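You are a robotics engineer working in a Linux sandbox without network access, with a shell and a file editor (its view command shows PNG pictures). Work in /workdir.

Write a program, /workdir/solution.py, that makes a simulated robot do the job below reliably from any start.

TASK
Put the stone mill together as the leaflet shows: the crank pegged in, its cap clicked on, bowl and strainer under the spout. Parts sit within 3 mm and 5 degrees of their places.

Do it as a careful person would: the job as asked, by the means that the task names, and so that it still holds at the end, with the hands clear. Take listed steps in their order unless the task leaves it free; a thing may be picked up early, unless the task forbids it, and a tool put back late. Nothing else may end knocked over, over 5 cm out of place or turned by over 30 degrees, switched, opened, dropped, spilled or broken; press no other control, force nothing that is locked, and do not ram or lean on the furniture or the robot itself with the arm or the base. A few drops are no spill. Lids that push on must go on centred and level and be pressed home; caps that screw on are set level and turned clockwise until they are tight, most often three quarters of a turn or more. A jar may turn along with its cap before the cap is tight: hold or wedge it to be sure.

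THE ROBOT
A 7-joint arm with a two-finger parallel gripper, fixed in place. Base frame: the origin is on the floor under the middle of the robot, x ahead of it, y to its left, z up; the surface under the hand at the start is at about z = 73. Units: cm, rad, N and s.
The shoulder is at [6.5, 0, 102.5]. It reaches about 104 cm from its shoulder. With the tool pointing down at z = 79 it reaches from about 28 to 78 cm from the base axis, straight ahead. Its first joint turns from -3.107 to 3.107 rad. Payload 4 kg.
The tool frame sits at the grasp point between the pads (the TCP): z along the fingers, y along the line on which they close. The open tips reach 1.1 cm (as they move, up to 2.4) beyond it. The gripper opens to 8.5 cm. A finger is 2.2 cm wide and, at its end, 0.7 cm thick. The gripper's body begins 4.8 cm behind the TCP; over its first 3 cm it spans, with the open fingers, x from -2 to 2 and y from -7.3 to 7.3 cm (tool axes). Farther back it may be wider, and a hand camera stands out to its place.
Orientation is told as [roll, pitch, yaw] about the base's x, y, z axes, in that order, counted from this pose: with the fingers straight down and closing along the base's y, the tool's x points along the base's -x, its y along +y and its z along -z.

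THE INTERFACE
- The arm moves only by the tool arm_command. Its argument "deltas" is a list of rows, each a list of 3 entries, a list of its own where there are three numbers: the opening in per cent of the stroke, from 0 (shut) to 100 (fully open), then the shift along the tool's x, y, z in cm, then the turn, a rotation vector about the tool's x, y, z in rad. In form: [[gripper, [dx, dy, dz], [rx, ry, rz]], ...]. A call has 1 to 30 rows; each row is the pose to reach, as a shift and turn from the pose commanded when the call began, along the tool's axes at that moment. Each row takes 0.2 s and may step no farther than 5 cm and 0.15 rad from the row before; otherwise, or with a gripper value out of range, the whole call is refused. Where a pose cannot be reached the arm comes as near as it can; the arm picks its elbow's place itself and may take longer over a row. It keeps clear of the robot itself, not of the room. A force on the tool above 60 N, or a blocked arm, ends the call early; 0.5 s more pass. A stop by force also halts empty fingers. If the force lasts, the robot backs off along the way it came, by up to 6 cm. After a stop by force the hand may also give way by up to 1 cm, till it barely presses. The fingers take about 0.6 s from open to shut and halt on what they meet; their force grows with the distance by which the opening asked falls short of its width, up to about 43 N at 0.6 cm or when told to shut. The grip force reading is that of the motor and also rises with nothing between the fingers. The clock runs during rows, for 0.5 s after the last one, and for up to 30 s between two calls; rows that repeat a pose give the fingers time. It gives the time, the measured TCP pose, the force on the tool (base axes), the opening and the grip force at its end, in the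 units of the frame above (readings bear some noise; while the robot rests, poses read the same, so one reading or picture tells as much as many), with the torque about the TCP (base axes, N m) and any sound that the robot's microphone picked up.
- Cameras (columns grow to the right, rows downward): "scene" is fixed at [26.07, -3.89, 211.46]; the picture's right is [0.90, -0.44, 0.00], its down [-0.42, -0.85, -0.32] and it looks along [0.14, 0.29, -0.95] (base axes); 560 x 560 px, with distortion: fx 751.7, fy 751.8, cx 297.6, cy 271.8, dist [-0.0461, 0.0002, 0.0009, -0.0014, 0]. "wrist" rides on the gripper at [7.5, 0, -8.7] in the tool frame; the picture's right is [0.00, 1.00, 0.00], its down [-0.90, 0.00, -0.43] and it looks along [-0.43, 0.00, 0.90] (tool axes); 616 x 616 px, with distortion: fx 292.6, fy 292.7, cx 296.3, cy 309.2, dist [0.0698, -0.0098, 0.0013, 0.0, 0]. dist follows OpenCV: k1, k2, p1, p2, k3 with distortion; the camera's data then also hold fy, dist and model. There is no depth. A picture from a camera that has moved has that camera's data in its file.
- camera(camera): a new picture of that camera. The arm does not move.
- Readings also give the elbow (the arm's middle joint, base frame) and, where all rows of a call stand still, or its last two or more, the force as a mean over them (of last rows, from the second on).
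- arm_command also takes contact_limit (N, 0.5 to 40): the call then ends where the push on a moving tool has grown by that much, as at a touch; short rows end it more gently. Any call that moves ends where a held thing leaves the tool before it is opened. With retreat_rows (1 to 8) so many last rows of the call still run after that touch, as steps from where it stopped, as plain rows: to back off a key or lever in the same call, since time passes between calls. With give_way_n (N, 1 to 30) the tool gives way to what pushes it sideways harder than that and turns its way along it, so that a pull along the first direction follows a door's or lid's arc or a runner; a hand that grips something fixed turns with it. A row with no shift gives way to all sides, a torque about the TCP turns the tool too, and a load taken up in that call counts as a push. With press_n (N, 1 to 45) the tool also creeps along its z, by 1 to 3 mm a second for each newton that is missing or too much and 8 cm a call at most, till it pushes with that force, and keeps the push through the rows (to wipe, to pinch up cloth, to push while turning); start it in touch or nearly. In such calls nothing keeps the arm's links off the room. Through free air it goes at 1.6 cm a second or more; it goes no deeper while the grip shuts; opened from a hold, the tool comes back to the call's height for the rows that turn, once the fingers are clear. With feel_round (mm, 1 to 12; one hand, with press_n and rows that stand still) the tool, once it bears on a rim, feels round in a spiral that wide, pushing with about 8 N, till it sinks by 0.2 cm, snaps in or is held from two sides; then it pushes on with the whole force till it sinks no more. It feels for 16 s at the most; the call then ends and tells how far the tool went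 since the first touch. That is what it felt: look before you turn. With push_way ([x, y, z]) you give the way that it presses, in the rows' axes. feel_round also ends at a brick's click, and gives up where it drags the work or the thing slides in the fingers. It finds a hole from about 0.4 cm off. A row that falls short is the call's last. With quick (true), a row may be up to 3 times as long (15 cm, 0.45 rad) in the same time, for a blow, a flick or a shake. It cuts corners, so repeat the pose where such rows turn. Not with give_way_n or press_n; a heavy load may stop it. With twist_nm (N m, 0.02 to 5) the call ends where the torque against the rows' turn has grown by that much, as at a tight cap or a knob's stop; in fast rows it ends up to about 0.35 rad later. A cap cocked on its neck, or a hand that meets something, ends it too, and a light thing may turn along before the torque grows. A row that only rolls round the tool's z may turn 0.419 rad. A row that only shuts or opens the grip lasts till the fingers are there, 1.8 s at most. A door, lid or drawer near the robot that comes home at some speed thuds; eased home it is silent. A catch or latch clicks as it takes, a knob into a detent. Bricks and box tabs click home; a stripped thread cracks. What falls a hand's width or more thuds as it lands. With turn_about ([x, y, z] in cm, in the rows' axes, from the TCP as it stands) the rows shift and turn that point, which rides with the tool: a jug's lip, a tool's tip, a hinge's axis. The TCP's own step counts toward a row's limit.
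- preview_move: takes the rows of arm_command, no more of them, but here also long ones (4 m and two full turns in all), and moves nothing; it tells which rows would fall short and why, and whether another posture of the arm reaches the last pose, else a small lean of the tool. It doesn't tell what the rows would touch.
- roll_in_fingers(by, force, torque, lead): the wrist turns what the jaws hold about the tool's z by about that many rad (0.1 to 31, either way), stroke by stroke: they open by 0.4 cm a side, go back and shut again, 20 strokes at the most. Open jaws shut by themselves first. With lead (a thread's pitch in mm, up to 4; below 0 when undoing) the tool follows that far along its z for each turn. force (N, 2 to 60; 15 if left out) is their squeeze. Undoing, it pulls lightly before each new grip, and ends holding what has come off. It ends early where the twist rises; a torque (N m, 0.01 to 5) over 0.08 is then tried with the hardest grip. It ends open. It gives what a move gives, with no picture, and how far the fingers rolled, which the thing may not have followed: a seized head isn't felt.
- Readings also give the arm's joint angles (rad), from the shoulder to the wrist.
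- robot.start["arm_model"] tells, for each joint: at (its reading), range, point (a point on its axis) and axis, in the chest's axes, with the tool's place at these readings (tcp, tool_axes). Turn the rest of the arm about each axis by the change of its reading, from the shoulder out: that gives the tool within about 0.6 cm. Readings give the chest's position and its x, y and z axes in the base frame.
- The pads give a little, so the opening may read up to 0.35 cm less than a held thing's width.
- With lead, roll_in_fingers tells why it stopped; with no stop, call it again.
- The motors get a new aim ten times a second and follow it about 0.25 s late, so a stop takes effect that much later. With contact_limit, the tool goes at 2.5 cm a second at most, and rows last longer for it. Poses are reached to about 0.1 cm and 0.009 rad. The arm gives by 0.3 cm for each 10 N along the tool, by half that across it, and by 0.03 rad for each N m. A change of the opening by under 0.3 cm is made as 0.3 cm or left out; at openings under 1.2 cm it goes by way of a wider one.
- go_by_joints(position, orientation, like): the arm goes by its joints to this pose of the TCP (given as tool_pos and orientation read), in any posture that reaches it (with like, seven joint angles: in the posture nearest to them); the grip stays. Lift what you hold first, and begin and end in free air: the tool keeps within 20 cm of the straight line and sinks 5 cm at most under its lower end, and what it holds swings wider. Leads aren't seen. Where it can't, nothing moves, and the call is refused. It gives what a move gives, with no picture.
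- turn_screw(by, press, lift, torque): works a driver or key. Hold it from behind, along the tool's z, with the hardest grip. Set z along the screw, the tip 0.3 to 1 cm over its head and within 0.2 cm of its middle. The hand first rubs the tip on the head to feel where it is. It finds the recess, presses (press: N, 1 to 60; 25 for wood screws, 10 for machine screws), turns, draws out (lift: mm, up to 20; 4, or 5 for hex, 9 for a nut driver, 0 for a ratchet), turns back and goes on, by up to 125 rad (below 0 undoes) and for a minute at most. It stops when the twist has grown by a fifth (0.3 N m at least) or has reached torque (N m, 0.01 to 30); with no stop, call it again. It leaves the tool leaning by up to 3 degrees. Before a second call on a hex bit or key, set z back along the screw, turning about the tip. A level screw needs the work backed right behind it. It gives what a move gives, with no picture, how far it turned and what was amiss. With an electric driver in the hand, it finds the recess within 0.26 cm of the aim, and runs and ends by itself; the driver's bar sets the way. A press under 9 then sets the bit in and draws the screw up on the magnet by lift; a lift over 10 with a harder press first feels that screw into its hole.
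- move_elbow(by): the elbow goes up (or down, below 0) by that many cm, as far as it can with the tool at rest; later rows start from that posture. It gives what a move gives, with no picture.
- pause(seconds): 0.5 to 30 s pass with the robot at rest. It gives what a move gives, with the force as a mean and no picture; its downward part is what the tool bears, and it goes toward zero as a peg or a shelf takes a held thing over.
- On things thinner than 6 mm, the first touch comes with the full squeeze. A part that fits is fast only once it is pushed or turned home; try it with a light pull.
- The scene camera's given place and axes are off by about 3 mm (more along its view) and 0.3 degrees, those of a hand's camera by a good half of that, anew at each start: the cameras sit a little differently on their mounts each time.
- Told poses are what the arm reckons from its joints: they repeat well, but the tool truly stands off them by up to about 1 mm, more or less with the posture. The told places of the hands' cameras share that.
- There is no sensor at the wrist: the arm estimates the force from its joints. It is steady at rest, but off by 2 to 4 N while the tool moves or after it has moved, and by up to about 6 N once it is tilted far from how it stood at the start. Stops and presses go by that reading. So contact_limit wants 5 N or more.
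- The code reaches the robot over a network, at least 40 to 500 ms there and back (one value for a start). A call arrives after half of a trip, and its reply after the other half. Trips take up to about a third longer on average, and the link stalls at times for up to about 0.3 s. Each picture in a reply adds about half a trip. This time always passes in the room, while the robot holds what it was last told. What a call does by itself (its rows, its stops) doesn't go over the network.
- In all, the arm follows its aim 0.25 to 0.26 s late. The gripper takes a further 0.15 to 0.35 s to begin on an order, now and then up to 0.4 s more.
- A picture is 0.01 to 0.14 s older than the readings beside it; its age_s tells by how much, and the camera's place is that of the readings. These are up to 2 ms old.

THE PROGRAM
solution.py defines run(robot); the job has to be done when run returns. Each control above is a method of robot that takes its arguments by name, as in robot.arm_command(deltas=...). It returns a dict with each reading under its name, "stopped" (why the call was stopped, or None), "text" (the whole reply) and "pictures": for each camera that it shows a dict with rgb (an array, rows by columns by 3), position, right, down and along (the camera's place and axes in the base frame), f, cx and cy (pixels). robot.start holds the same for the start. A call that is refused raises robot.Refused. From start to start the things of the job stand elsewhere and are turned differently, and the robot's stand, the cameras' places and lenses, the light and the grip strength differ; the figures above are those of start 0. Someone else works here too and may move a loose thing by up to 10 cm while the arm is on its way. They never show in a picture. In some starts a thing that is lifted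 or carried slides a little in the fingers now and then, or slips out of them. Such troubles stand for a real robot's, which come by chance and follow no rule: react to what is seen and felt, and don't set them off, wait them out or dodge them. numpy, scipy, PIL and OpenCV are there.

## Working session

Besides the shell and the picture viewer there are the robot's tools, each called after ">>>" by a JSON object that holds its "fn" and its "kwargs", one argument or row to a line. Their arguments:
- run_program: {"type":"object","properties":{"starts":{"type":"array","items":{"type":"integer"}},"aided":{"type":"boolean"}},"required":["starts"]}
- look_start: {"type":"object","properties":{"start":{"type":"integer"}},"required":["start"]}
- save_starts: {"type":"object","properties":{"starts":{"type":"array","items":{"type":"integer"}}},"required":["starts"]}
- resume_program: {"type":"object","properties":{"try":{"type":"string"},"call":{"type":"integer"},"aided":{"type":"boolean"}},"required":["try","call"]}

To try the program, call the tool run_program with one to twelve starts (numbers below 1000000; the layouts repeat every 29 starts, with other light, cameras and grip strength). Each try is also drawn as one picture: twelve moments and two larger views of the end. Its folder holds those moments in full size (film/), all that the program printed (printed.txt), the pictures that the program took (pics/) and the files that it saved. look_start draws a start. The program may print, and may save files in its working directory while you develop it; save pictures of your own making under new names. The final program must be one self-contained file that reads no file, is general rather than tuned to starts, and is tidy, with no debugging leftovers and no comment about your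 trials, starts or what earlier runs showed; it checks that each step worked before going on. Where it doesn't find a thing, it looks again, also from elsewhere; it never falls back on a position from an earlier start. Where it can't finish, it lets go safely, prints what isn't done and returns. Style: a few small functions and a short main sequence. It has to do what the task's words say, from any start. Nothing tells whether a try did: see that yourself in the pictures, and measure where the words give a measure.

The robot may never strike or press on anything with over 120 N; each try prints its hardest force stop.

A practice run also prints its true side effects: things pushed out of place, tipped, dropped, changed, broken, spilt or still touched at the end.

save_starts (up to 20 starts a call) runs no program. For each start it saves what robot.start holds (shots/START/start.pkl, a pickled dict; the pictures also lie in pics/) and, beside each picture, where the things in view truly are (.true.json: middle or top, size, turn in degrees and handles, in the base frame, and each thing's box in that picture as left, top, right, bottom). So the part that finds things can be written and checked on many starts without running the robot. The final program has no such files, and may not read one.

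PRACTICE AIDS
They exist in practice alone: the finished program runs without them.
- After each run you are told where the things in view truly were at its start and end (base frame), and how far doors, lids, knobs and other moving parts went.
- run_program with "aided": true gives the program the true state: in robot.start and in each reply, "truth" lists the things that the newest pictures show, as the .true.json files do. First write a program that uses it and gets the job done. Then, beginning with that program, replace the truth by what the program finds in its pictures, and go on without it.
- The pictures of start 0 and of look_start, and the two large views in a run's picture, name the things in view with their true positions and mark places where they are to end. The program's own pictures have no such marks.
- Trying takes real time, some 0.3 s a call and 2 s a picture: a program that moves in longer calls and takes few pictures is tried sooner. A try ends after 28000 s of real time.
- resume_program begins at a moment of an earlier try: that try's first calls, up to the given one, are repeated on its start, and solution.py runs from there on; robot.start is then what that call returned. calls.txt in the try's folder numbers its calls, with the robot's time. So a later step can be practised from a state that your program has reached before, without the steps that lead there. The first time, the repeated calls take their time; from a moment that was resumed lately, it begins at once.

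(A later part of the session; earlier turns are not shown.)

>>> {"fn": "run_program", "kwargs": {
  "starts": [161,162,163,164,165,166,167,168,169,170,171,172],
  "aided": false
}}

```text
start 161: the program ran to its end; ended at 723 s after 362 calls; force stops 0; side effects: none; picture: runs/048_start161/film.png
truly, at the start (base frame, cm): mill bed middle [45.4, 36.8, 78.9], turned -35.0 degrees; bronze bush middle [35.1, 18.9, 74.1], turned -44.0 degrees; pivot pin middle [12.3, 44.6, 75.6], turned -48.0 degrees; upper millstone middle [28.2, 55.0, 75.7], turned 36.0 degrees; crank arm middle [28.3, 27.7, 74.0], turned -158.0 degrees; locking peg middle [27.2, 66.1, 75.1], turned 35.0 degrees; crank spindle middle [17.9, 38.4, 77.7], turned -48.0 degrees; crank grip middle [29.4, 18.4, 75.5], turned -88.0 degrees; bean hopper middle [16.8, 46.8, 75.3], turned 43.0 degrees; soy milk bowl middle [57.9, 9.3, 75.1], turned -30.0 degrees; strainer middle [48.4, 0.3, 74.4], turned -48.0 degrees; spindle cap middle [41.9, 18.1, 73.7], turned -55.0 degrees; peg block middle [17.0, 39.4, 74.2], turned -48.0 degrees; red cake box lid flap middle [9.9, 54.2, 73.1], turned to 0.0 degrees (shut 90.0, open 0.0); red cake box lid middle [3.1, 61.0, 73.1], turned to 0.0 degrees (shut 90.0, open 0.0); red cake box right lid wing middle [-3.1, 54.3, 73.1], turned to 0.0 degrees (shut 90.0, open 0.0)
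truly, at the end (base frame, cm): mill bed middle [45.4, 36.8, 78.9], turned -35.0 degrees; upper millstone middle [40.9, 40.0, 87.5], turned -35.0 degrees; crank arm middle [35.4, 43.9, 87.9], turned -35.0 degrees; locking peg middle [38.0, 42.1, 89.4], turned 12.0 degrees; crank grip middle [32.9, 45.7, 91.8], turned -61.0 degrees; bean hopper middle [43.1, 38.5, 91.3], turned 16.0 degrees; soy milk bowl middle [53.0, 31.5, 76.6], turned 50.0 degrees; strainer middle [54.3, 30.6, 78.2], turned -35.0 degrees; spindle cap middle [32.8, 45.7, 95.2], turned -32.0 degrees; peg block middle [17.0, 39.4, 74.2], turned -48.0 degrees; red cake box lid flap middle [9.9, 54.2, 73.1], turned to 0.0 degrees (shut 90.0, open 0.0)
truly, parts that move: red cake box lid flap turns from 90 (shut) to 0 (open) degrees: 0 at the start, 0 to 0 on the way, 0 at the end; red cake box lid turns from 90 (shut) to 0 (open) degrees: 0 at the start, 0 to 0 on the way, 0 at the end; red cake box right lid wing turns from 90 (shut) to 0 (open) degrees: 0 at the start, 0 to 0 on the way, 0 at the end; red cake box left lid wing turns from 90 (shut) to 0 (open) degrees: 0 at the start, 0 to 0 on the way, 0 at the end
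crank: it is not where it was
The mill is put together.

start 162: the program ran to its end; ended at 663 s after 343 calls; force stops 0; side effects: none; picture: runs/048_start162/film.png
truly, at the start (base frame, cm): mill bed middle [48.2, 42.0, 78.9], turned -53.0 degrees; bronze bush middle [7.6, 42.7, 74.1], turned -71.0 degrees; pivot pin middle [13.9, 49.4, 75.6], turned -58.0 degrees; upper millstone middle [24.9, 57.1, 75.7], turned -108.0 degrees; crank arm middle [40.1, 26.8, 74.0], turned -51.0 degrees; locking peg middle [37.8, 65.0, 75.1], turned 132.0 degrees; crank spindle middle [18.4, 42.3, 77.7], turned -58.0 degrees; crank grip middle [35.6, 20.8, 75.5], turned -27.0 degrees; bean hopper middle [30.5, 35.2, 75.3], turned -71.0 degrees; soy milk bowl middle [69.0, 27.1, 75.1], turned -79.0 degrees; strainer middle [55.1, 9.0, 74.4], turned -63.0 degrees; spindle cap middle [59.4, 21.4, 73.7], turned -150.0 degrees; peg block middle [17.7, 43.4, 74.2], turned -58.0 degrees
truly, at the end (base frame, cm): mill bed middle [48.2, 42.0, 78.9], turned -53.0 degrees; upper millstone middle [44.9, 46.4, 87.5], turned -53.0 degrees; crank arm middle [40.9, 51.8, 87.9], turned -54.0 degrees; locking peg middle [42.8, 49.3, 89.4], turned 111.0 degrees; crank grip middle [39.2, 54.3, 91.8], turned -23.0 degrees; bean hopper middle [46.5, 44.3, 91.3], turned -105.0 degrees; soy milk bowl middle [53.7, 34.7, 76.6], turned -53.0 degrees; strainer middle [54.7, 33.5, 78.2], turned -53.0 degrees; spindle cap middle [39.1, 54.4, 95.2], turned -106.0 degrees; peg block middle [17.7, 43.4, 74.2], turned -58.0 degrees; red cake box lid flap middle [13.4, 57.7, 73.1], turned to 0.0 degrees (shut 90.0, open 0.0); mill leaflet middle [58.2, 66.2, 86.3],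 turned -49.0 degrees
truly, parts that move: red cake box lid flap turns from 90 (shut) to 0 (open) degrees: 0 at the start, 0 to 0 on the way, 0 at the end; red cake box left lid wing turns from 90 (shut) to 0 (open) degrees: 0 at the start, 0 to 0 on the way, 0 at the end; red cake box right lid wing turns from 90 (shut) to 0 (open) degrees: 0 at the start, 0 to 0 on the way, 0 at the end; red cake box lid turns from 90 (shut) to 0 (open) degrees: 0 at the start, 0 to 0 on the way, 0 at the end
The mill is put together.

start 163: the program ran to its end; ended at 738 s after 397 calls; force stops 0; side effects: none; picture: runs/048_start163/film.png
truly, at the start (base frame, cm): mill bed middle [43.3, 50.8, 78.9], turned -56.0 degrees; bronze bush middle [25.2, 45.8, 74.1], turned -151.0 degrees; pivot pin middle [11.2, 51.5, 75.6], turned -45.0 degrees; upper millstone middle [26.6, 70.2, 75.7], turned -62.0 degrees; crank arm middle [38.0, 31.0, 74.0], turned 160.0 degrees; locking peg middle [11.2, 45.6, 75.1], turned -32.0 degrees; crank spindle middle [17.1, 45.5, 77.7], turned -45.0 degrees; crank grip middle [57.5, 27.3, 75.5], turned -44.0 degrees; bean hopper middle [13.8, 37.5, 75.3], turned -108.0 degrees; soy milk bowl middle [68.1, 32.7, 75.1], turned 108.0 degrees; strainer middle [49.4, 15.6, 74.4], turned 80.0 degrees; spindle cap middle [27.1, 33.2, 73.7], turned 150.0 degrees; peg block middle [16.1, 46.5, 74.2], turned -45.0 degrees; red cake box right lid wing middle [-3.1, 61.4, 73.1], turned to 0.0 degrees (shut 90.0, open 0.0); red cake box lid flap middle [9.9, 61.2, 73.1], turned to 0.0 degrees (shut 90.0, open 0.0)
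truly, at the end (base frame, cm): mill bed middle [43.3, 50.8, 78.9], turned -56.0 degrees; upper millstone middle [40.2, 55.4, 87.5], turned -56.0 degrees; crank arm middle [36.5, 61.1, 87.9], turned -57.0 degrees; locking peg middle [38.3, 58.4, 89.4], turned 2.0 degrees; crank spindle middle [34.9, 63.7, 91.1], turned -48.0 degrees; crank grip middle [34.8, 63.7, 91.8], turned 7.0 degrees; bean hopper middle [41.8, 53.2, 91.3], turned -134.0 degrees; soy milk bowl middle [48.4, 43.2, 76.6], turned 157.0 degrees; strainer middle [49.2, 42.0, 78.2], turned -56.0 degrees; spindle cap middle [34.8, 63.8, 95.2], turned 158.0 degrees; peg block middle [16.1, 46.5, 74.2], turned -45.0 degrees; red cake box lid flap middle [9.9, 61.2, 73.1], turned to 0.0 degrees (shut 90.0, open 0.0); mill leaflet middle [63.9, 64.1, 86.3], turned -41.0 degrees; red cake box lid middle [3.1, 68.1, 73.1], turned to 0.0 degrees (shut 90.0, open 0.0); red cake box left lid wing middle [9.7, 74.3, 73.1], turned to 0.0 degrees (shut 90.0, open 0.0)
truly, parts that move: red cake box right lid wing turns from 90 (shut) to 0 (open) degrees: 0 at the start, 0 to 0 on the way, 0 at the end; red cake box lid flap turns from 90 (shut) to 0 (open) degrees: 0 at the start, 0 to 0 on the way, 0 at the end; red cake box lid turns from 90 (shut) to 0 (open) degrees: 0 at the start, 0 to 0 on the way, 0 at the end; red cake box left lid wing turns from 90 (shut) to 0 (open) degrees: 0 at the start, 0 to 0 on the way, 0 at the end
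The mill is put together.

start 164: the program ran to its end; ended at 671 s after 339 calls; force stops 0; side effects: none; picture: runs/048_start164/film.png
truly, at the start (base frame, cm): mill bed middle [58.2, 41.8, 78.9], turned -44.0 degrees; bronze bush middle [50.1, 27.4, 74.1], turned 119.0 degrees; pivot pin middle [21.2, 50.9, 75.6], turned -45.0 degrees; upper millstone middle [34.2, 66.3, 75.7], turned -38.0 degrees; crank arm middle [28.9, 34.2, 74.0], turned -53.0 degrees; locking peg middle [39.2, 33.2, 75.1], turned 166.0 degrees; crank spindle middle [27.2, 45.0, 77.7], turned -45.0 degrees; crank grip middle [36.7, 46.3, 75.5], turned 159.0 degrees; bean hopper middle [39.9, 21.1, 75.3], turned 38.0 degrees; soy milk bowl middle [77.3, 26.8, 75.1], turned 23.0 degrees; strainer middle [52.5, 13.8, 74.4], turned 49.0 degrees; spindle cap middle [36.6, 54.2, 73.7], turned -106.0 degrees
truly, at the end (base frame, cm): mill bed middle [58.2, 41.8, 78.9], turned -44.0 degrees; upper millstone middle [54.3, 45.7, 87.5], turned -43.0 degrees; crank arm middle [49.4, 50.3, 87.9], turned -45.0 degrees; locking peg middle [51.8, 48.1, 89.4], turned 174.0 degrees; crank grip middle [47.3, 52.5, 91.8], turned -176.0 degrees; bean hopper middle [56.3, 43.8, 91.3], turned 53.0 degrees; soy milk bowl middle [64.8, 35.6, 76.6], turned 74.0 degrees; strainer middle [65.9, 34.5, 78.2], turned -44.0 degrees; spindle cap middle [47.2, 52.6, 95.2], turned -80.0 degrees; peg block middle [26.2, 46.0, 74.2], turned -44.0 degrees; mill leaflet middle [64.1, 70.2, 86.3], turned -43.0 degrees; red cake box lid flap middle [17.0, 61.2, 73.1], turned to 0.0 degrees (shut 90.0, open 0.0)
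truly, parts that move: red cake box lid flap turns from 90 (shut) to 0 (open) degrees: 0 at the start, 0 to 0 on the way, 0 at the end; red cake box lid turns from 90 (shut) to 0 (open) degrees: 0 at the start, 0 to 0 on the way, 0 at the end; red cake box right lid wing turns from 90 (shut) to 0 (open) degrees: 0 at the start, 0 to 0 on the way, 0 at the end; red cake box left lid wing turns from 90 (shut) to 0 (open) degrees: 0 at the start, 0 to 0 on the way, 0 at the end
The mill is put together.

start 165: the program ran to its end; ended at 728 s after 414 calls; force stops 0; side effects: none; picture: runs/048_start165/film.png
truly, at the start (base frame, cm): mill bed middle [44.0, 41.2, 78.9], turned -45.0 degrees; bronze bush middle [48.4, 53.9, 74.1], turned 160.0 degrees; pivot pin middle [14.7, 47.9, 75.6], turned -45.0 degrees; upper millstone middle [31.7, 63.2, 75.7], turned 175.0 degrees; crank arm middle [10.4, 44.4, 74.0], turned -45.0 degrees; locking peg middle [6.5, 41.4, 75.1], turned -66.0 degrees; crank spindle middle [20.6, 42.0, 77.7], turned -45.0 degrees; crank grip middle [15.6, 37.2, 75.5], turned -170.0 degrees; bean hopper middle [29.1, 35.2, 75.3], turned 179.0 degrees; soy milk bowl middle [64.0, 10.0, 75.1], turned -98.0 degrees; strainer middle [34.6, 21.6, 74.4], turned -171.0 degrees; spindle cap middle [49.6, 11.4, 73.7], turned -35.0 degrees
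truly, at the end (base frame, cm): mill bed middle [44.0, 41.2, 78.9], turned -45.0 degrees; upper millstone middle [40.1, 45.2, 87.5], turned -45.0 degrees; crank arm middle [35.4, 50.0, 87.9], turned -46.0 degrees; locking peg middle [37.6, 47.7, 89.4], turned -105.0 degrees; crank grip middle [33.2, 52.2, 91.8], turned 177.0 degrees; bean hopper middle [42.0, 43.2, 91.3], turned 43.0 degrees; soy milk bowl middle [50.5, 34.7, 76.6], turned 150.0 degrees; strainer middle [51.6, 33.7, 78.2], turned -45.0 degrees; spindle cap middle [33.1, 52.2, 95.2], turned 13.0 degrees; peg block middle [19.7, 43.0, 74.2], turned -45.0 degrees; red cake box lid flap middle [13.4, 57.7, 73.1], turned to 0.0 degrees (shut 90.0, open 0.0)
truly, parts that move: red cake box lid flap turns from 90 (shut) to 0 (open) degrees: 0 at the start, 0 to 0 on the way, 0 at the end; red cake box left lid wing turns from 90 (shut) to 0 (open) degrees: 0 at the start, 0 to 0 on the way, 0 at the end; red cake box lid turns from 90 (shut) to 0 (open) degrees: 0 at the start, 0 to 0 on the way, 0 at the end; red cake box right lid wing turns from 90 (shut) to 0 (open) degrees: 0 at the start, 0 to 0 on the way, 0 at the end
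The mill is put together.

start 166: the program ran to its end; ended at 776 s after 359 calls; force stops 0; side effects: none; picture: runs/048_start166/film.png
truly, at the start (base frame, cm): mill bed middle [55.5, 42.3, 78.9], turned -68.0 degrees; bronze bush middle [36.9, 32.3, 74.1], turned 119.0 degrees; pivot pin middle [23.4, 46.2, 75.6], turned -41.0 degrees; upper millstone middle [42.7, 67.8, 75.7], turned -53.0 degrees; crank arm middle [33.2, 28.7, 74.0], turned -45.0 degrees; locking peg middle [38.4, 18.2, 75.1], turned 39.0 degrees; crank spindle middle [29.8, 40.7, 77.7], turned -41.0 degrees; crank grip middle [40.8, 24.1, 75.5], turned -53.0 degrees; bean hopper middle [17.3, 52.7, 75.6], turned -144.0 degrees; soy milk bowl middle [77.3, 15.9, 75.1], turned 63.0 degrees; strainer middle [49.4, 15.6, 74.4], turned 116.0 degrees; spindle cap middle [43.0, 29.2, 73.7], turned 179.0 degrees; peg block middle [28.7, 41.7, 74.2], turned -41.0 degrees
truly, at the end (base frame, cm): mill bed middle [55.5, 42.3, 78.9], turned -68.0 degrees; upper millstone middle [53.4, 47.4, 87.5], turned -68.0 degrees; crank arm middle [50.9, 53.7, 87.9], turned -69.0 degrees; locking peg middle [52.1, 50.7, 89.4], turned 55.0 degrees; crank spindle middle [49.8, 56.5, 91.1], turned -57.0 degrees; crank grip middle [49.8, 56.6, 91.8], turned -41.0 degrees; bean hopper middle [54.4, 44.9, 91.3], turned 179.0 degrees; soy milk bowl middle [58.9, 33.8, 76.6], turned -170.0 degrees; strainer middle [59.5, 32.4, 78.2], turned -68.0 degrees; spindle cap middle [49.8, 56.6, 95.2], turned -165.0 degrees; peg block middle [28.6, 41.7, 74.2], turned -41.0 degrees; red cake box lid flap middle [17.2, 54.9, 73.2], turned to -0.0 degrees (shut 90.0, open 0.0); red cake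 box left lid wing middle [17.9, 67.9, 73.2], turned to -0.0 degrees (shut 90.0, open 0.0)
truly, parts that move: red cake box lid flap turns from 90 (shut) to 0 (open) degrees: -0 at the start, -0 to -0 on the way, -0 at the end; red cake box right lid wing turns from 90 (shut) to 0 (open) degrees: 0 at the start, 0 to 0 on the way, -0 at the end; red cake box left lid wing turns from 90 (shut) to 0 (open) degrees: 0 at the start, 0 to 0 on the way, -0 at the end; red cake box lid turns from 90 (shut) to 0 (open) degrees: 0 at the start, 0 to 0 on the way, 0 at the end
The mill is put together.

start 167: the program ran to its end; ended at 603 s after 321 calls; force stops 0; side effects: none; picture: runs/048_start167/film.png
truly, at the start (base frame, cm): mill bed middle [55.5, 44.7, 78.9], turned -43.0 degrees; bronze bush middle [44.6, 63.6, 74.1], turned -28.0 degrees; pivot pin middle [26.7, 44.3, 75.6], turned -71.0 degrees; upper millstone middle [34.9, 57.7, 75.7], turned 47.0 degrees; crank arm middle [42.7, 28.1, 74.0], turned -67.0 degrees; locking peg middle [28.9, 50.8, 75.1], turned 176.0 degrees; crank spindle middle [29.4, 36.3, 77.7], turned -71.0 degrees; crank grip middle [43.0, 17.3, 75.5], turned 1.0 degrees; bean hopper middle [14.9, 45.8, 75.3], turned 159.0 degrees; soy milk bowl middle [76.7, 18.7, 75.1], turned -131.0 degrees; strainer middle [57.7, 15.8, 74.4], turned -40.0 degrees; spindle cap middle [53.0, 25.0, 73.7], turned 56.0 degrees; peg block middle [28.9, 37.6, 74.2], turned -71.0 degrees; red cake box right lid wing middle [7.5, 57.9, 73.1], turned to 0.0 degrees (shut 90.0, open 0.0)
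truly, at the end (base frame, cm): mill bed middle [55.5, 44.7, 78.9], turned -43.0 degrees; upper millstone middle [51.5, 48.6, 87.5], turned -43.0 degrees; crank arm middle [46.6, 53.2, 87.9], turned -45.0 degrees; locking peg middle [48.9, 51.0, 89.4], turned 162.0 degrees; crank grip middle [44.5, 55.4, 91.8], turned 48.0 degrees; bean hopper middle [53.5, 46.7, 91.3], turned 118.0 degrees; soy milk bowl middle [62.3, 38.6, 76.6], turned -63.0 degrees; strainer middle [63.4, 37.6, 78.2], turned -43.0 degrees; spindle cap middle [44.4, 55.5, 95.2], turned 83.0 degrees; peg block middle [28.9, 37.6, 74.2], turned -71.0 degrees; red cake box lid flap middle [20.5, 57.7, 73.1], turned to 0.0 degrees (shut 90.0, open 0.0); red cake box lid middle [13.7, 64.5, 73.1], turned to 0.0 degrees (shut 90.0, open 0.0); mill leaflet middle [80.0, 54.5, 86.3], turned -51.0 degrees; red cake box left lid wing middle [20.3, 70.7, 73.1], turned to 0.0 degrees (shut 90.0, open 0.0)
truly, parts that move: red cake box right lid wing turns from 90 (shut) to 0 (open) degrees: 0 at the start, 0 to 0 on the way, 0 at the end; red cake box lid flap turns from 90 (shut) to 0 (open) degrees: 0 at the start, 0 to 0 on the way, 0 at the end; red cake box lid turns from 90 (shut) to 0 (open) degrees: 0 at the start, 0 to 0 on the way, 0 at the end; red cake box left lid wing turns from 90 (shut) to 0 (open) degrees: 0 at the start, 0 to 0 on the way, 0 at the end
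The mill is put together.

start 168: the program ran to its end; ended at 606 s after 349 calls; force stops 0; side effects: none; picture: runs/048_start168/film.png
truly, at the start (base frame, cm): mill bed middle [49.5, 43.5, 78.9], turned -48.0 degrees; bronze bush middle [27.1, 58.2, 74.1], turned 90.0 degrees; pivot pin middle [15.6, 46.4, 75.6], turned -44.0 degrees; upper millstone middle [33.3, 66.9, 75.7], turned -169.0 degrees; crank arm middle [16.5, 36.0, 74.0], turned -49.0 degrees; locking peg middle [32.7, 32.8, 75.1], turned 59.0 degrees; crank spindle middle [21.6, 40.6, 77.7], turned -44.0 degrees; crank grip middle [21.5, 64.2, 75.5], turned -126.0 degrees; bean hopper middle [25.2, 37.1, 76.5], turned -44.0 degrees; soy milk bowl middle [65.5, 20.2, 75.1], turned 149.0 degrees; strainer middle [50.2, 14.8, 74.4], turned -134.0 degrees; spindle cap middle [31.0, 55.4, 73.7], turned -46.0 degrees; peg block middle [20.6, 41.5, 74.2], turned -44.0 degrees
truly, at the end (base frame, cm): mill bed middle [49.5, 43.5, 78.9], turned -48.0 degrees; upper millstone middle [45.8, 47.6, 87.5], turned -47.0 degrees; crank arm middle [41.3, 52.6, 87.9], turned -48.0 degrees; locking peg middle [43.4, 50.2, 89.4], turned 56.0 degrees; crank grip middle [39.3, 54.9, 91.8], turned -74.0 degrees; bean hopper middle [47.6, 45.6, 91.3], turned -64.0 degrees; soy milk bowl middle [55.6, 36.7, 76.6], turned -167.0 degrees; strainer middle [56.6, 35.6, 78.2], turned -48.0 degrees; spindle cap middle [39.2, 54.9, 95.2], turned -122.0 degrees; peg block middle [20.6, 41.6, 74.2], turned -44.0 degrees; red cake box lid flap middle [13.4, 57.7, 73.1], turned to 0.0 degrees (shut 90.0, open 0.0)
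truly, parts that move: red cake box lid flap turns from 90 (shut) to 0 (open) degrees: 0 at the start, 0 to 0 on the way, 0 at the end; red cake box left lid wing turns from 90 (shut) to 0 (open) degrees: 0 at the start, 0 to 0 on the way, 0 at the end; red cake box lid turns from 90 (shut) to 0 (open) degrees: 0 at the start, 0 to 0 on the way, 0 at the end; red cake box right lid wing turns from 90 (shut) to 0 (open) degrees: 0 at the start, 0 to 0 on the way, 0 at the end
The mill is put together.

start 169: the program ran to its end; ended at 625 s after 338 calls; force stops 0; side effects: none; picture: runs/048_start169/film.png
truly, at the start (base frame, cm): mill bed middle [50.3, 41.5, 78.9], turned 55.0 degrees; bronze bush middle [38.2, 25.8, 74.1], turned -1.0 degrees; pivot pin middle [18.2, 44.4, 75.6], turned -45.0 degrees; upper millstone middle [37.4, 63.5, 75.7], turned 66.0 degrees; crank arm middle [21.1, 32.4, 74.0], turned 128.0 degrees; locking peg middle [27.1, 47.6, 75.1], turned 105.0 degrees; crank spindle middle [24.2, 38.5, 77.7], turned -45.0 degrees; crank grip middle [31.7, 24.5, 75.5], turned 88.0 degrees; bean hopper middle [20.3, 60.3, 75.6], turned -125.0 degrees; soy milk bowl middle [78.3, 21.4, 75.1], turned -12.0 degrees; strainer middle [65.1, 10.3, 74.4], turned 92.0 degrees; spindle cap middle [53.7, 22.6, 73.7], turned 83.0 degrees; red cake box right lid wing middle [4.1, 54.8, 73.2], turned to 0.0 degrees (shut 90.0, open 0.0); peg block middle [23.2, 39.5, 74.2], turned -45.0 degrees; red cake box lid flap middle [16.9, 57.1, 73.1], turned to -0.0 degrees (shut 90.0, open 0.0); red cake box lid middle [8.9, 62.5, 73.2], turned to 0.0 degrees (shut 90.0, open 0.0)
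truly, at the end (base frame, cm): mill bed middle [50.3, 41.5, 78.9], turned 55.0 degrees; upper millstone middle [47.2, 37.0, 87.5], turned 55.0 degrees; crank arm middle [43.4, 31.5, 87.9], turned 56.0 degrees; locking peg middle [45.2, 34.1, 89.4], turned 85.0 degrees; crank grip middle [41.7, 28.9, 91.8], turned 76.0 degrees; bean hopper middle [48.8, 39.2, 91.3], turned -166.0 degrees; soy milk bowl middle [55.6, 48.9, 76.6], turned -18.0 degrees; strainer middle [56.4, 50.1, 78.2], turned 55.0 degrees; spindle cap middle [41.7, 28.9, 95.2], turned 158.0 degrees; peg block middle [23.2, 39.4, 74.2], turned -45.0 degrees; red cake box lid flap middle [16.9, 57.1, 73.2], turned to -0.0 degrees (shut 90.0, open 0.0); mill leaflet middle [68.2, 63.2, 86.3], turned -46.0 degrees; red cake box right lid wing middle [4.1, 54.8, 73.2], turned to 0.0 degrees (shut 90.0, open 0.0)
truly, parts that move: red cake box right lid wing turns from 90 (shut) to 0 (open) degrees: 0 at the start, 0 to 0 on the way, 0 at the end; red cake box lid flap turns from 90 (shut) to 0 (open) degrees: -0 at the start, -0 to -0 on the way, -0 at the end; red cake box lid turns from 90 (shut) to 0 (open) degrees: 0 at the start, 0 to 0 on the way, 0 at the end; red cake box left lid wing turns from 90 (shut) to 0 (open) degrees: 0 at the start, 0 to 0 on the way, 0 at the end
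The mill is put together.

start 170: the program ran to its end; ended at 673 s after 325 calls; force stops 0; side effects: none; picture: runs/048_start170/film.png
truly, at the start (base frame, cm): mill bed middle [51.9, 37.6, 78.9], turned -49.0 degrees; bronze bush middle [50.9, 17.8, 74.1], turned -133.0 degrees; pivot pin middle [27.6, 40.5, 75.6], turned -45.0 degrees; upper millstone middle [36.4, 57.8, 75.7], turned 45.0 degrees; crank arm middle [25.2, 28.6, 74.0], turned -49.0 degrees; locking peg middle [43.7, 26.5, 75.1], turned 178.0 degrees; crank spindle middle [33.5, 34.6, 77.7], turned -45.0 degrees; crank grip middle [17.9, 35.6, 75.5], turned 124.0 degrees; bean hopper middle [34.1, 16.5, 75.3], turned 40.0 degrees; soy milk bowl middle [75.2, 22.2, 75.1], turned 139.0 degrees; strainer middle [65.0, 11.7, 74.4], turned 85.0 degrees; spindle cap middle [47.6, 10.5, 73.7], turned -107.0 degrees; peg block middle [32.5, 35.6, 74.2], turned -45.0 degrees; red cake box lid flap middle [20.5, 50.6, 73.1], turned to 0.0 degrees (shut 90.0, open 0.0); red cake box right lid wing middle [7.5, 50.8, 73.1], turned to 0.0 degrees (shut 90.0, open 0.0); red cake box lid middle [13.7, 57.4, 73.1], turned to 0.0 degrees (shut 90.0, open 0.0)
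truly, at the end (base frame, cm): mill bed middle [51.9, 37.6, 78.9], turned -49.0 degrees; upper millstone middle [48.4, 41.8, 87.5], turned -49.0 degrees; crank arm middle [44.0, 46.9, 87.9], turned -49.0 degrees; locking peg middle [46.1, 44.5, 89.4], turned -167.0 degrees; crank spindle middle [42.0, 49.3, 91.1], turned -45.0 degrees; crank grip middle [42.0, 49.2, 91.8], turned 11.0 degrees; bean hopper middle [50.1, 39.7, 91.3], turned 59.0 degrees; soy milk bowl middle [57.9, 30.8, 76.6], turned 176.0 degrees; strainer middle [59.0, 29.7, 78.2], turned -49.0 degrees; spindle cap middle [42.0, 49.3, 95.2], turned -59.0 degrees; peg block middle [32.5, 35.5, 74.2], turned -45.0 degrees; red cake box lid flap middle [20.5, 50.6, 73.1], turned to 0.0 degrees (shut 90.0, open 0.0); red cake box lid middle [13.7, 57.4, 73.1], turned to 0.0 degrees (shut 90.0, open 0.0); red cake box left lid wing middle [20.3, 63.7, 73.1], turned to 0.0 degrees (shut 90.0, open 0.0); red cake box right lid wing middle [7.5, 50.8, 73.1], turned to 0.0 degrees (shut 90.0, open 0.0)
truly, parts that move: red cake box lid flap turns from 90 (shut) to 0 (open) degrees: 0 at the start, 0 to 0 on the way, 0 at the end; red cake box right lid wing turns from 90 (shut) to 0 (open) degrees: 0 at the start, 0 to 0 on the way, 0 at the end; red cake box lid turns from 90 (shut) to 0 (open) degrees: 0 at the start, 0 to 0 on the way, 0 at the end; red cake box left lid wing turns from 90 (shut) to 0 (open) degrees: 0 at the start, 0 to 0 on the way, 0 at the end
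The mill is put together.

start 171: the program ran to its end; ended at 720 s after 356 calls; force stops 0; side effects: none; picture: runs/048_start171/film.png
truly, at the start (base frame, cm): mill bed middle [51.5, 36.1, 78.9], turned -135.0 degrees; bronze bush middle [33.9, 46.8, 74.1], turned -75.0 degrees; pivot pin middle [19.4, 41.5, 75.6], turned -47.0 degrees; upper millstone middle [40.3, 64.0, 75.7], turned -37.0 degrees; crank arm middle [38.1, 50.9, 74.0], turned -54.0 degrees; locking peg middle [15.8, 35.7, 75.1], turned -148.0 degrees; crank spindle middle [25.1, 35.3, 77.7], turned -47.0 degrees; crank grip middle [30.6, 40.1, 75.5], turned 35.0 degrees; bean hopper middle [8.2, 41.8, 75.6], turned 60.0 degrees; soy milk bowl middle [66.0, 22.5, 75.1], turned -141.0 degrees; strainer middle [54.5, 10.1, 74.4], turned 56.0 degrees; spindle cap middle [20.3, 30.6, 73.7], turned -69.0 degrees; red cake box lid middle [6.2, 51.2, 73.1], turned to -0.0 degrees (shut 90.0, open 0.0); red cake box lid flap middle [11.5, 43.2, 73.1], turned to -0.0 degrees (shut 90.0, open 0.0); red cake box right lid wing middle [-1.2, 45.9, 73.1], turned to -0.0 degrees (shut 90.0, open 0.0); red cake box left lid wing middle [13.9, 56.0, 73.1], turned to 0.0 degrees (shut 90.0, open 0.0)
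truly, at the end (base frame, cm): mill bed middle [51.5, 36.1, 78.9], turned -135.0 degrees; upper millstone middle [55.4, 40.0, 87.5], turned -135.0 degrees; crank arm middle [60.2, 44.8, 87.9], turned -134.0 degrees; locking peg middle [57.9, 42.5, 89.4], turned 174.0 degrees; crank grip middle [62.3, 47.0, 91.8], turned -128.0 degrees; bean hopper middle [53.5, 38.2, 91.3], turned 6.0 degrees; soy milk bowl middle [45.0, 29.6, 76.6], turned -149.0 degrees; strainer middle [44.0, 28.6, 78.2], turned -134.0 degrees; spindle cap middle [62.3, 47.0, 95.2], turned 69.0 degrees; peg block middle [24.2, 36.3, 74.2], turned -47.0 degrees; red cake box lid flap middle [11.5, 43.2, 73.1], turned to -0.0 degrees (shut 90.0, open 0.0); red cake box left lid wing middle [13.9, 56.0, 73.2], turned to -0.0 degrees (shut 90.0, open 0.0); red cake box lid middle [6.2, 51.2, 73.2], turned to -0.0 degrees (shut 90.0, open 0.0)
truly, parts that move: red cake box lid turns from 90 (shut) to 0 (open) degrees: -0 at the start, -0 to -0 on the way, -0 at the end; red cake box lid flap turns from 90 (shut) to 0 (open) degrees: -0 at the start, -0 to -0 on the way, -0 at the end; red cake box right lid wing turns from 90 (shut) to 0 (open) degrees: -0 at the start, -0 to -0 on the way, 0 at the end; red cake box left lid wing turns from 90 (shut) to 0 (open) degrees: 0 at the start, 0 to 0 on the way, -0 at the end; red cake box left back ear turns from 90 (shut) to 0 (open) degrees: 0 at the start, 0 to 0 on the way, 0 at the end
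The mill is put together.

start 172: the program ran to its end; ended at 848 s after 381 calls; force stops 0; side effects: none; picture: runs/048_start172/film.png
truly, at the start (base frame, cm): mill bed middle [55.6, 45.1, 78.9], turned -44.0 degrees; bronze bush middle [37.8, 29.2, 74.1], turned -4.0 degrees; pivot pin middle [31.8, 46.1, 75.6], turned -41.0 degrees; upper millstone middle [36.9, 60.9, 75.7], turned 124.0 degrees; crank arm middle [25.6, 51.4, 74.0], turned 40.0 degrees; locking peg middle [52.1, 21.8, 75.1], turned 177.0 degrees; crank spindle middle [38.1, 40.6, 77.7], turned -41.0 degrees; crank grip middle [19.7, 43.2, 75.5], turned -160.0 degrees; bean hopper middle [25.1, 34.6, 75.3], turned 26.0 degrees; soy milk bowl middle [72.6, 25.2, 75.1], turned 73.0 degrees; strainer middle [62.6, 5.4, 74.4], turned -45.0 degrees; spindle cap middle [46.1, 30.4, 73.7], turned 164.0 degrees; peg block middle [37.1, 41.5, 74.2], turned -41.0 degrees; red cake box lid flap middle [20.5, 57.7, 73.1], turned to 0.0 degrees (shut 90.0, open 0.0)
truly, at the end (base frame, cm): mill bed middle [55.6, 45.1, 78.9], turned -44.0 degrees; upper millstone middle [51.6, 49.0, 87.5], turned -45.0 degrees; crank arm middle [46.8, 53.7, 87.9], turned -43.0 degrees; locking peg middle [49.2, 51.5, 89.4], turned -159.0 degrees; crank grip middle [44.7, 55.7, 91.8], turned -151.0 degrees; bean hopper middle [53.5, 47.0, 91.3], turned 15.0 degrees; soy milk bowl middle [62.3, 38.8, 76.6], turned 96.0 degrees; strainer middle [63.4, 37.7, 78.2], turned -44.0 degrees; spindle cap middle [44.6, 55.8, 95.2], turned -174.0 degrees; peg block middle [37.0, 41.5, 74.2], turned -41.0 degrees; red cake box lid flap middle [20.5, 57.7, 73.1], turned to 0.0 degrees (shut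 90.0, open 0.0); mill leaflet middle [75.7, 53.9, 86.3], turned -45.0 degrees; red cake box lid middle [13.7, 64.5, 73.1], turned to 0.0 degrees (shut 90.0, open 0.0); red cake box left lid wing middle [20.3, 70.7, 73.1], turned to 0.0 degrees (shut 90.0, open 0.0)
truly, parts that move: red cake box lid flap turns from 90 (shut) to 0 (open) degrees: 0 at the start, 0 to 0 on the way, 0 at the end; red cake box right lid wing turns from 90 (shut) to 0 (open) degrees: 0 at the start, 0 to 0 on the way, 0 at the end; red cake box lid turns from 90 (shut) to 0 (open) degrees: 0 at the start, 0 to 0 on the way, 0 at the end; red cake box left lid wing turns from 90 (shut) to 0 (open) degrees: 0 at the start, 0 to 0 on the way, 0 at the end
grip: it is not where it was
The mill is put together.
```

```bash
cd /workdir && cat > /tmp/e048.txt <<'E'
161 45.4 36.8 -35 40.9 40.0 -35 35.4 43.9 -35 38.0 42.1 32.9 45.7 43.1 38.5 53.0 31.5 54.3 30.6 -35 32.8 45.7
162 48.2 42.0 -53 44.9 46.4 -53 40.9 51.8 -54 42.8 49.3 39.2 54.3 46.5 44.3 53.7 34.7 54.7 33.5 -53 39.1 54.4
163 43.3 50.8 -56 40.2 55.4 -56 36.5 61.1 -57 38.3 58.4 34.8 63.7 41.8 53.2 48.4 43.2 49.2 42.0 -56 34.8 63.8
164 58.2 41.8 -44 54.3 45.7 -43 49.4 50.3 -45 51.8 48.1 47.3 52.5 56.3 43.8 64.8 35.6 65.9 34.5 -44 47.2 52.6
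165 44.0 41.2 -45 40.1 45.2 -45 35.4 50.0 -46 37.6 47.7 33.2 52.2 42.0 43.2 50.5 34.7 51.6 33.7 -45 33.1 52.2
166 55.5 42.3 -68 53.4 47.4 -68 50.9 53.7 -69 52.1 50.7 49.8 56.6 54.4 44.9 58.9 33.8 59.5 32.4 -68 49.8 56.6
167 55.5 44.7 -43 51.5 48.6 -43 46.6 53.2 -45 48.9 51.0 44.5 55.4 53.5 46.7 62.3 38.6 63.4 37.6 -43 44.4 55.5
168 49.5 43.5 -48 45.8 47.6 -47 41.3 52.6 -48 43.4 50.2 39.3 54.9 47.6 45.6 55.6 36.7 56.6 35.6 -48 39.2 54.9
169 50.3 41.5 55 47.2 37.0 55 43.4 31.5 56 45.2 34.1 41.7 28.9 48.8 39.2 55.6 48.9 56.4 50.1 55 41.7 28.9
170 51.9 37.6 -49 48.4 41.8 -49 44.0 46.9 -49 46.1 44.5 42.0 49.2 50.1 39.7 57.9 30.8 59.0 29.7 -49 42.0 49.3
171 51.5 36.1 -135 55.4 40.0 -135 60.2 44.8 -134 57.9 42.5 62.3 47.0 53.5 38.2 45.0 29.6 44.0 28.6 -134 62.3 47.0
172 55.6 45.1 -44 51.6 49.0 -45 46.8 53.7 -43 49.2 51.5 44.7 55.7 53.5 47.0 62.3 38.8 63.4 37.7 -44 44.6 55.8
E
python dev/ends.py /tmp/e048.txt; for s in 161 172; do cat runs/048_start$s/printed.txt; done; ls runs/048_start161
```

```text
161 worst rel. parent: cap 0.10 | rel. bed as told: cap 0.16 | within yaw rounding: strainer 0.15 | worst turn 0.0 0.0
162 worst rel. parent: cap 0.12 | rel. bed as told: cap 0.22 | within yaw rounding: strainer 0.15 | worst turn 1.0 1.0
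163 worst rel. parent: crank 0.14 | rel. bed as told: cap 0.34 | within yaw rounding: cap 0.27 | worst turn 1.0 1.0
164 worst rel. parent: bowl 0.19 | rel. bed as told: bowl 0.19 | within yaw rounding: bowl 0.19 | worst turn 1.0 2.0
165 worst rel. parent: cap 0.17 | rel. bed as told: cap 0.22 | within yaw rounding: cap 0.21 | worst turn 1.0 1.0
166 worst rel. parent: crank 0.07 | rel. bed as told: grip 0.13 | within yaw rounding: grip 0.11 | worst turn 1.0 1.0
167 worst rel. parent: bowl 0.19 | rel. bed as told: cap 0.39 | within yaw rounding: strainer 0.30 | worst turn 2.0 2.0
168 worst rel. parent: crank 0.12 | rel. bed as told: cap 0.09 | within yaw rounding: cap 0.08 | worst turn 1.0 1.0
169 worst rel. parent: bowl 0.14 | rel. bed as told: grip 0.18 | within yaw rounding: strainer 0.18 | worst turn 1.0 1.0
170 worst rel. parent: bowl 0.15 | rel. bed as told: cap 0.21 | within yaw rounding: cap 0.21 | worst turn 0.0 0.0
171 worst rel. parent: hopper 0.11 | rel. bed as told: hopper 0.12 | within yaw rounding: hopper 0.11 | worst turn 1.0 1.0
172 worst rel. parent: grip 0.16 | rel. bed as told: peg 0.16 | within yaw rounding: peg 0.14 | worst turn 1.0 2.0
crank: it is not where it was
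The mill is put together.
grip: it is not where it was
The mill is put together.
calls.txt
film
film.png
pics
printed.txt
solution.py
```

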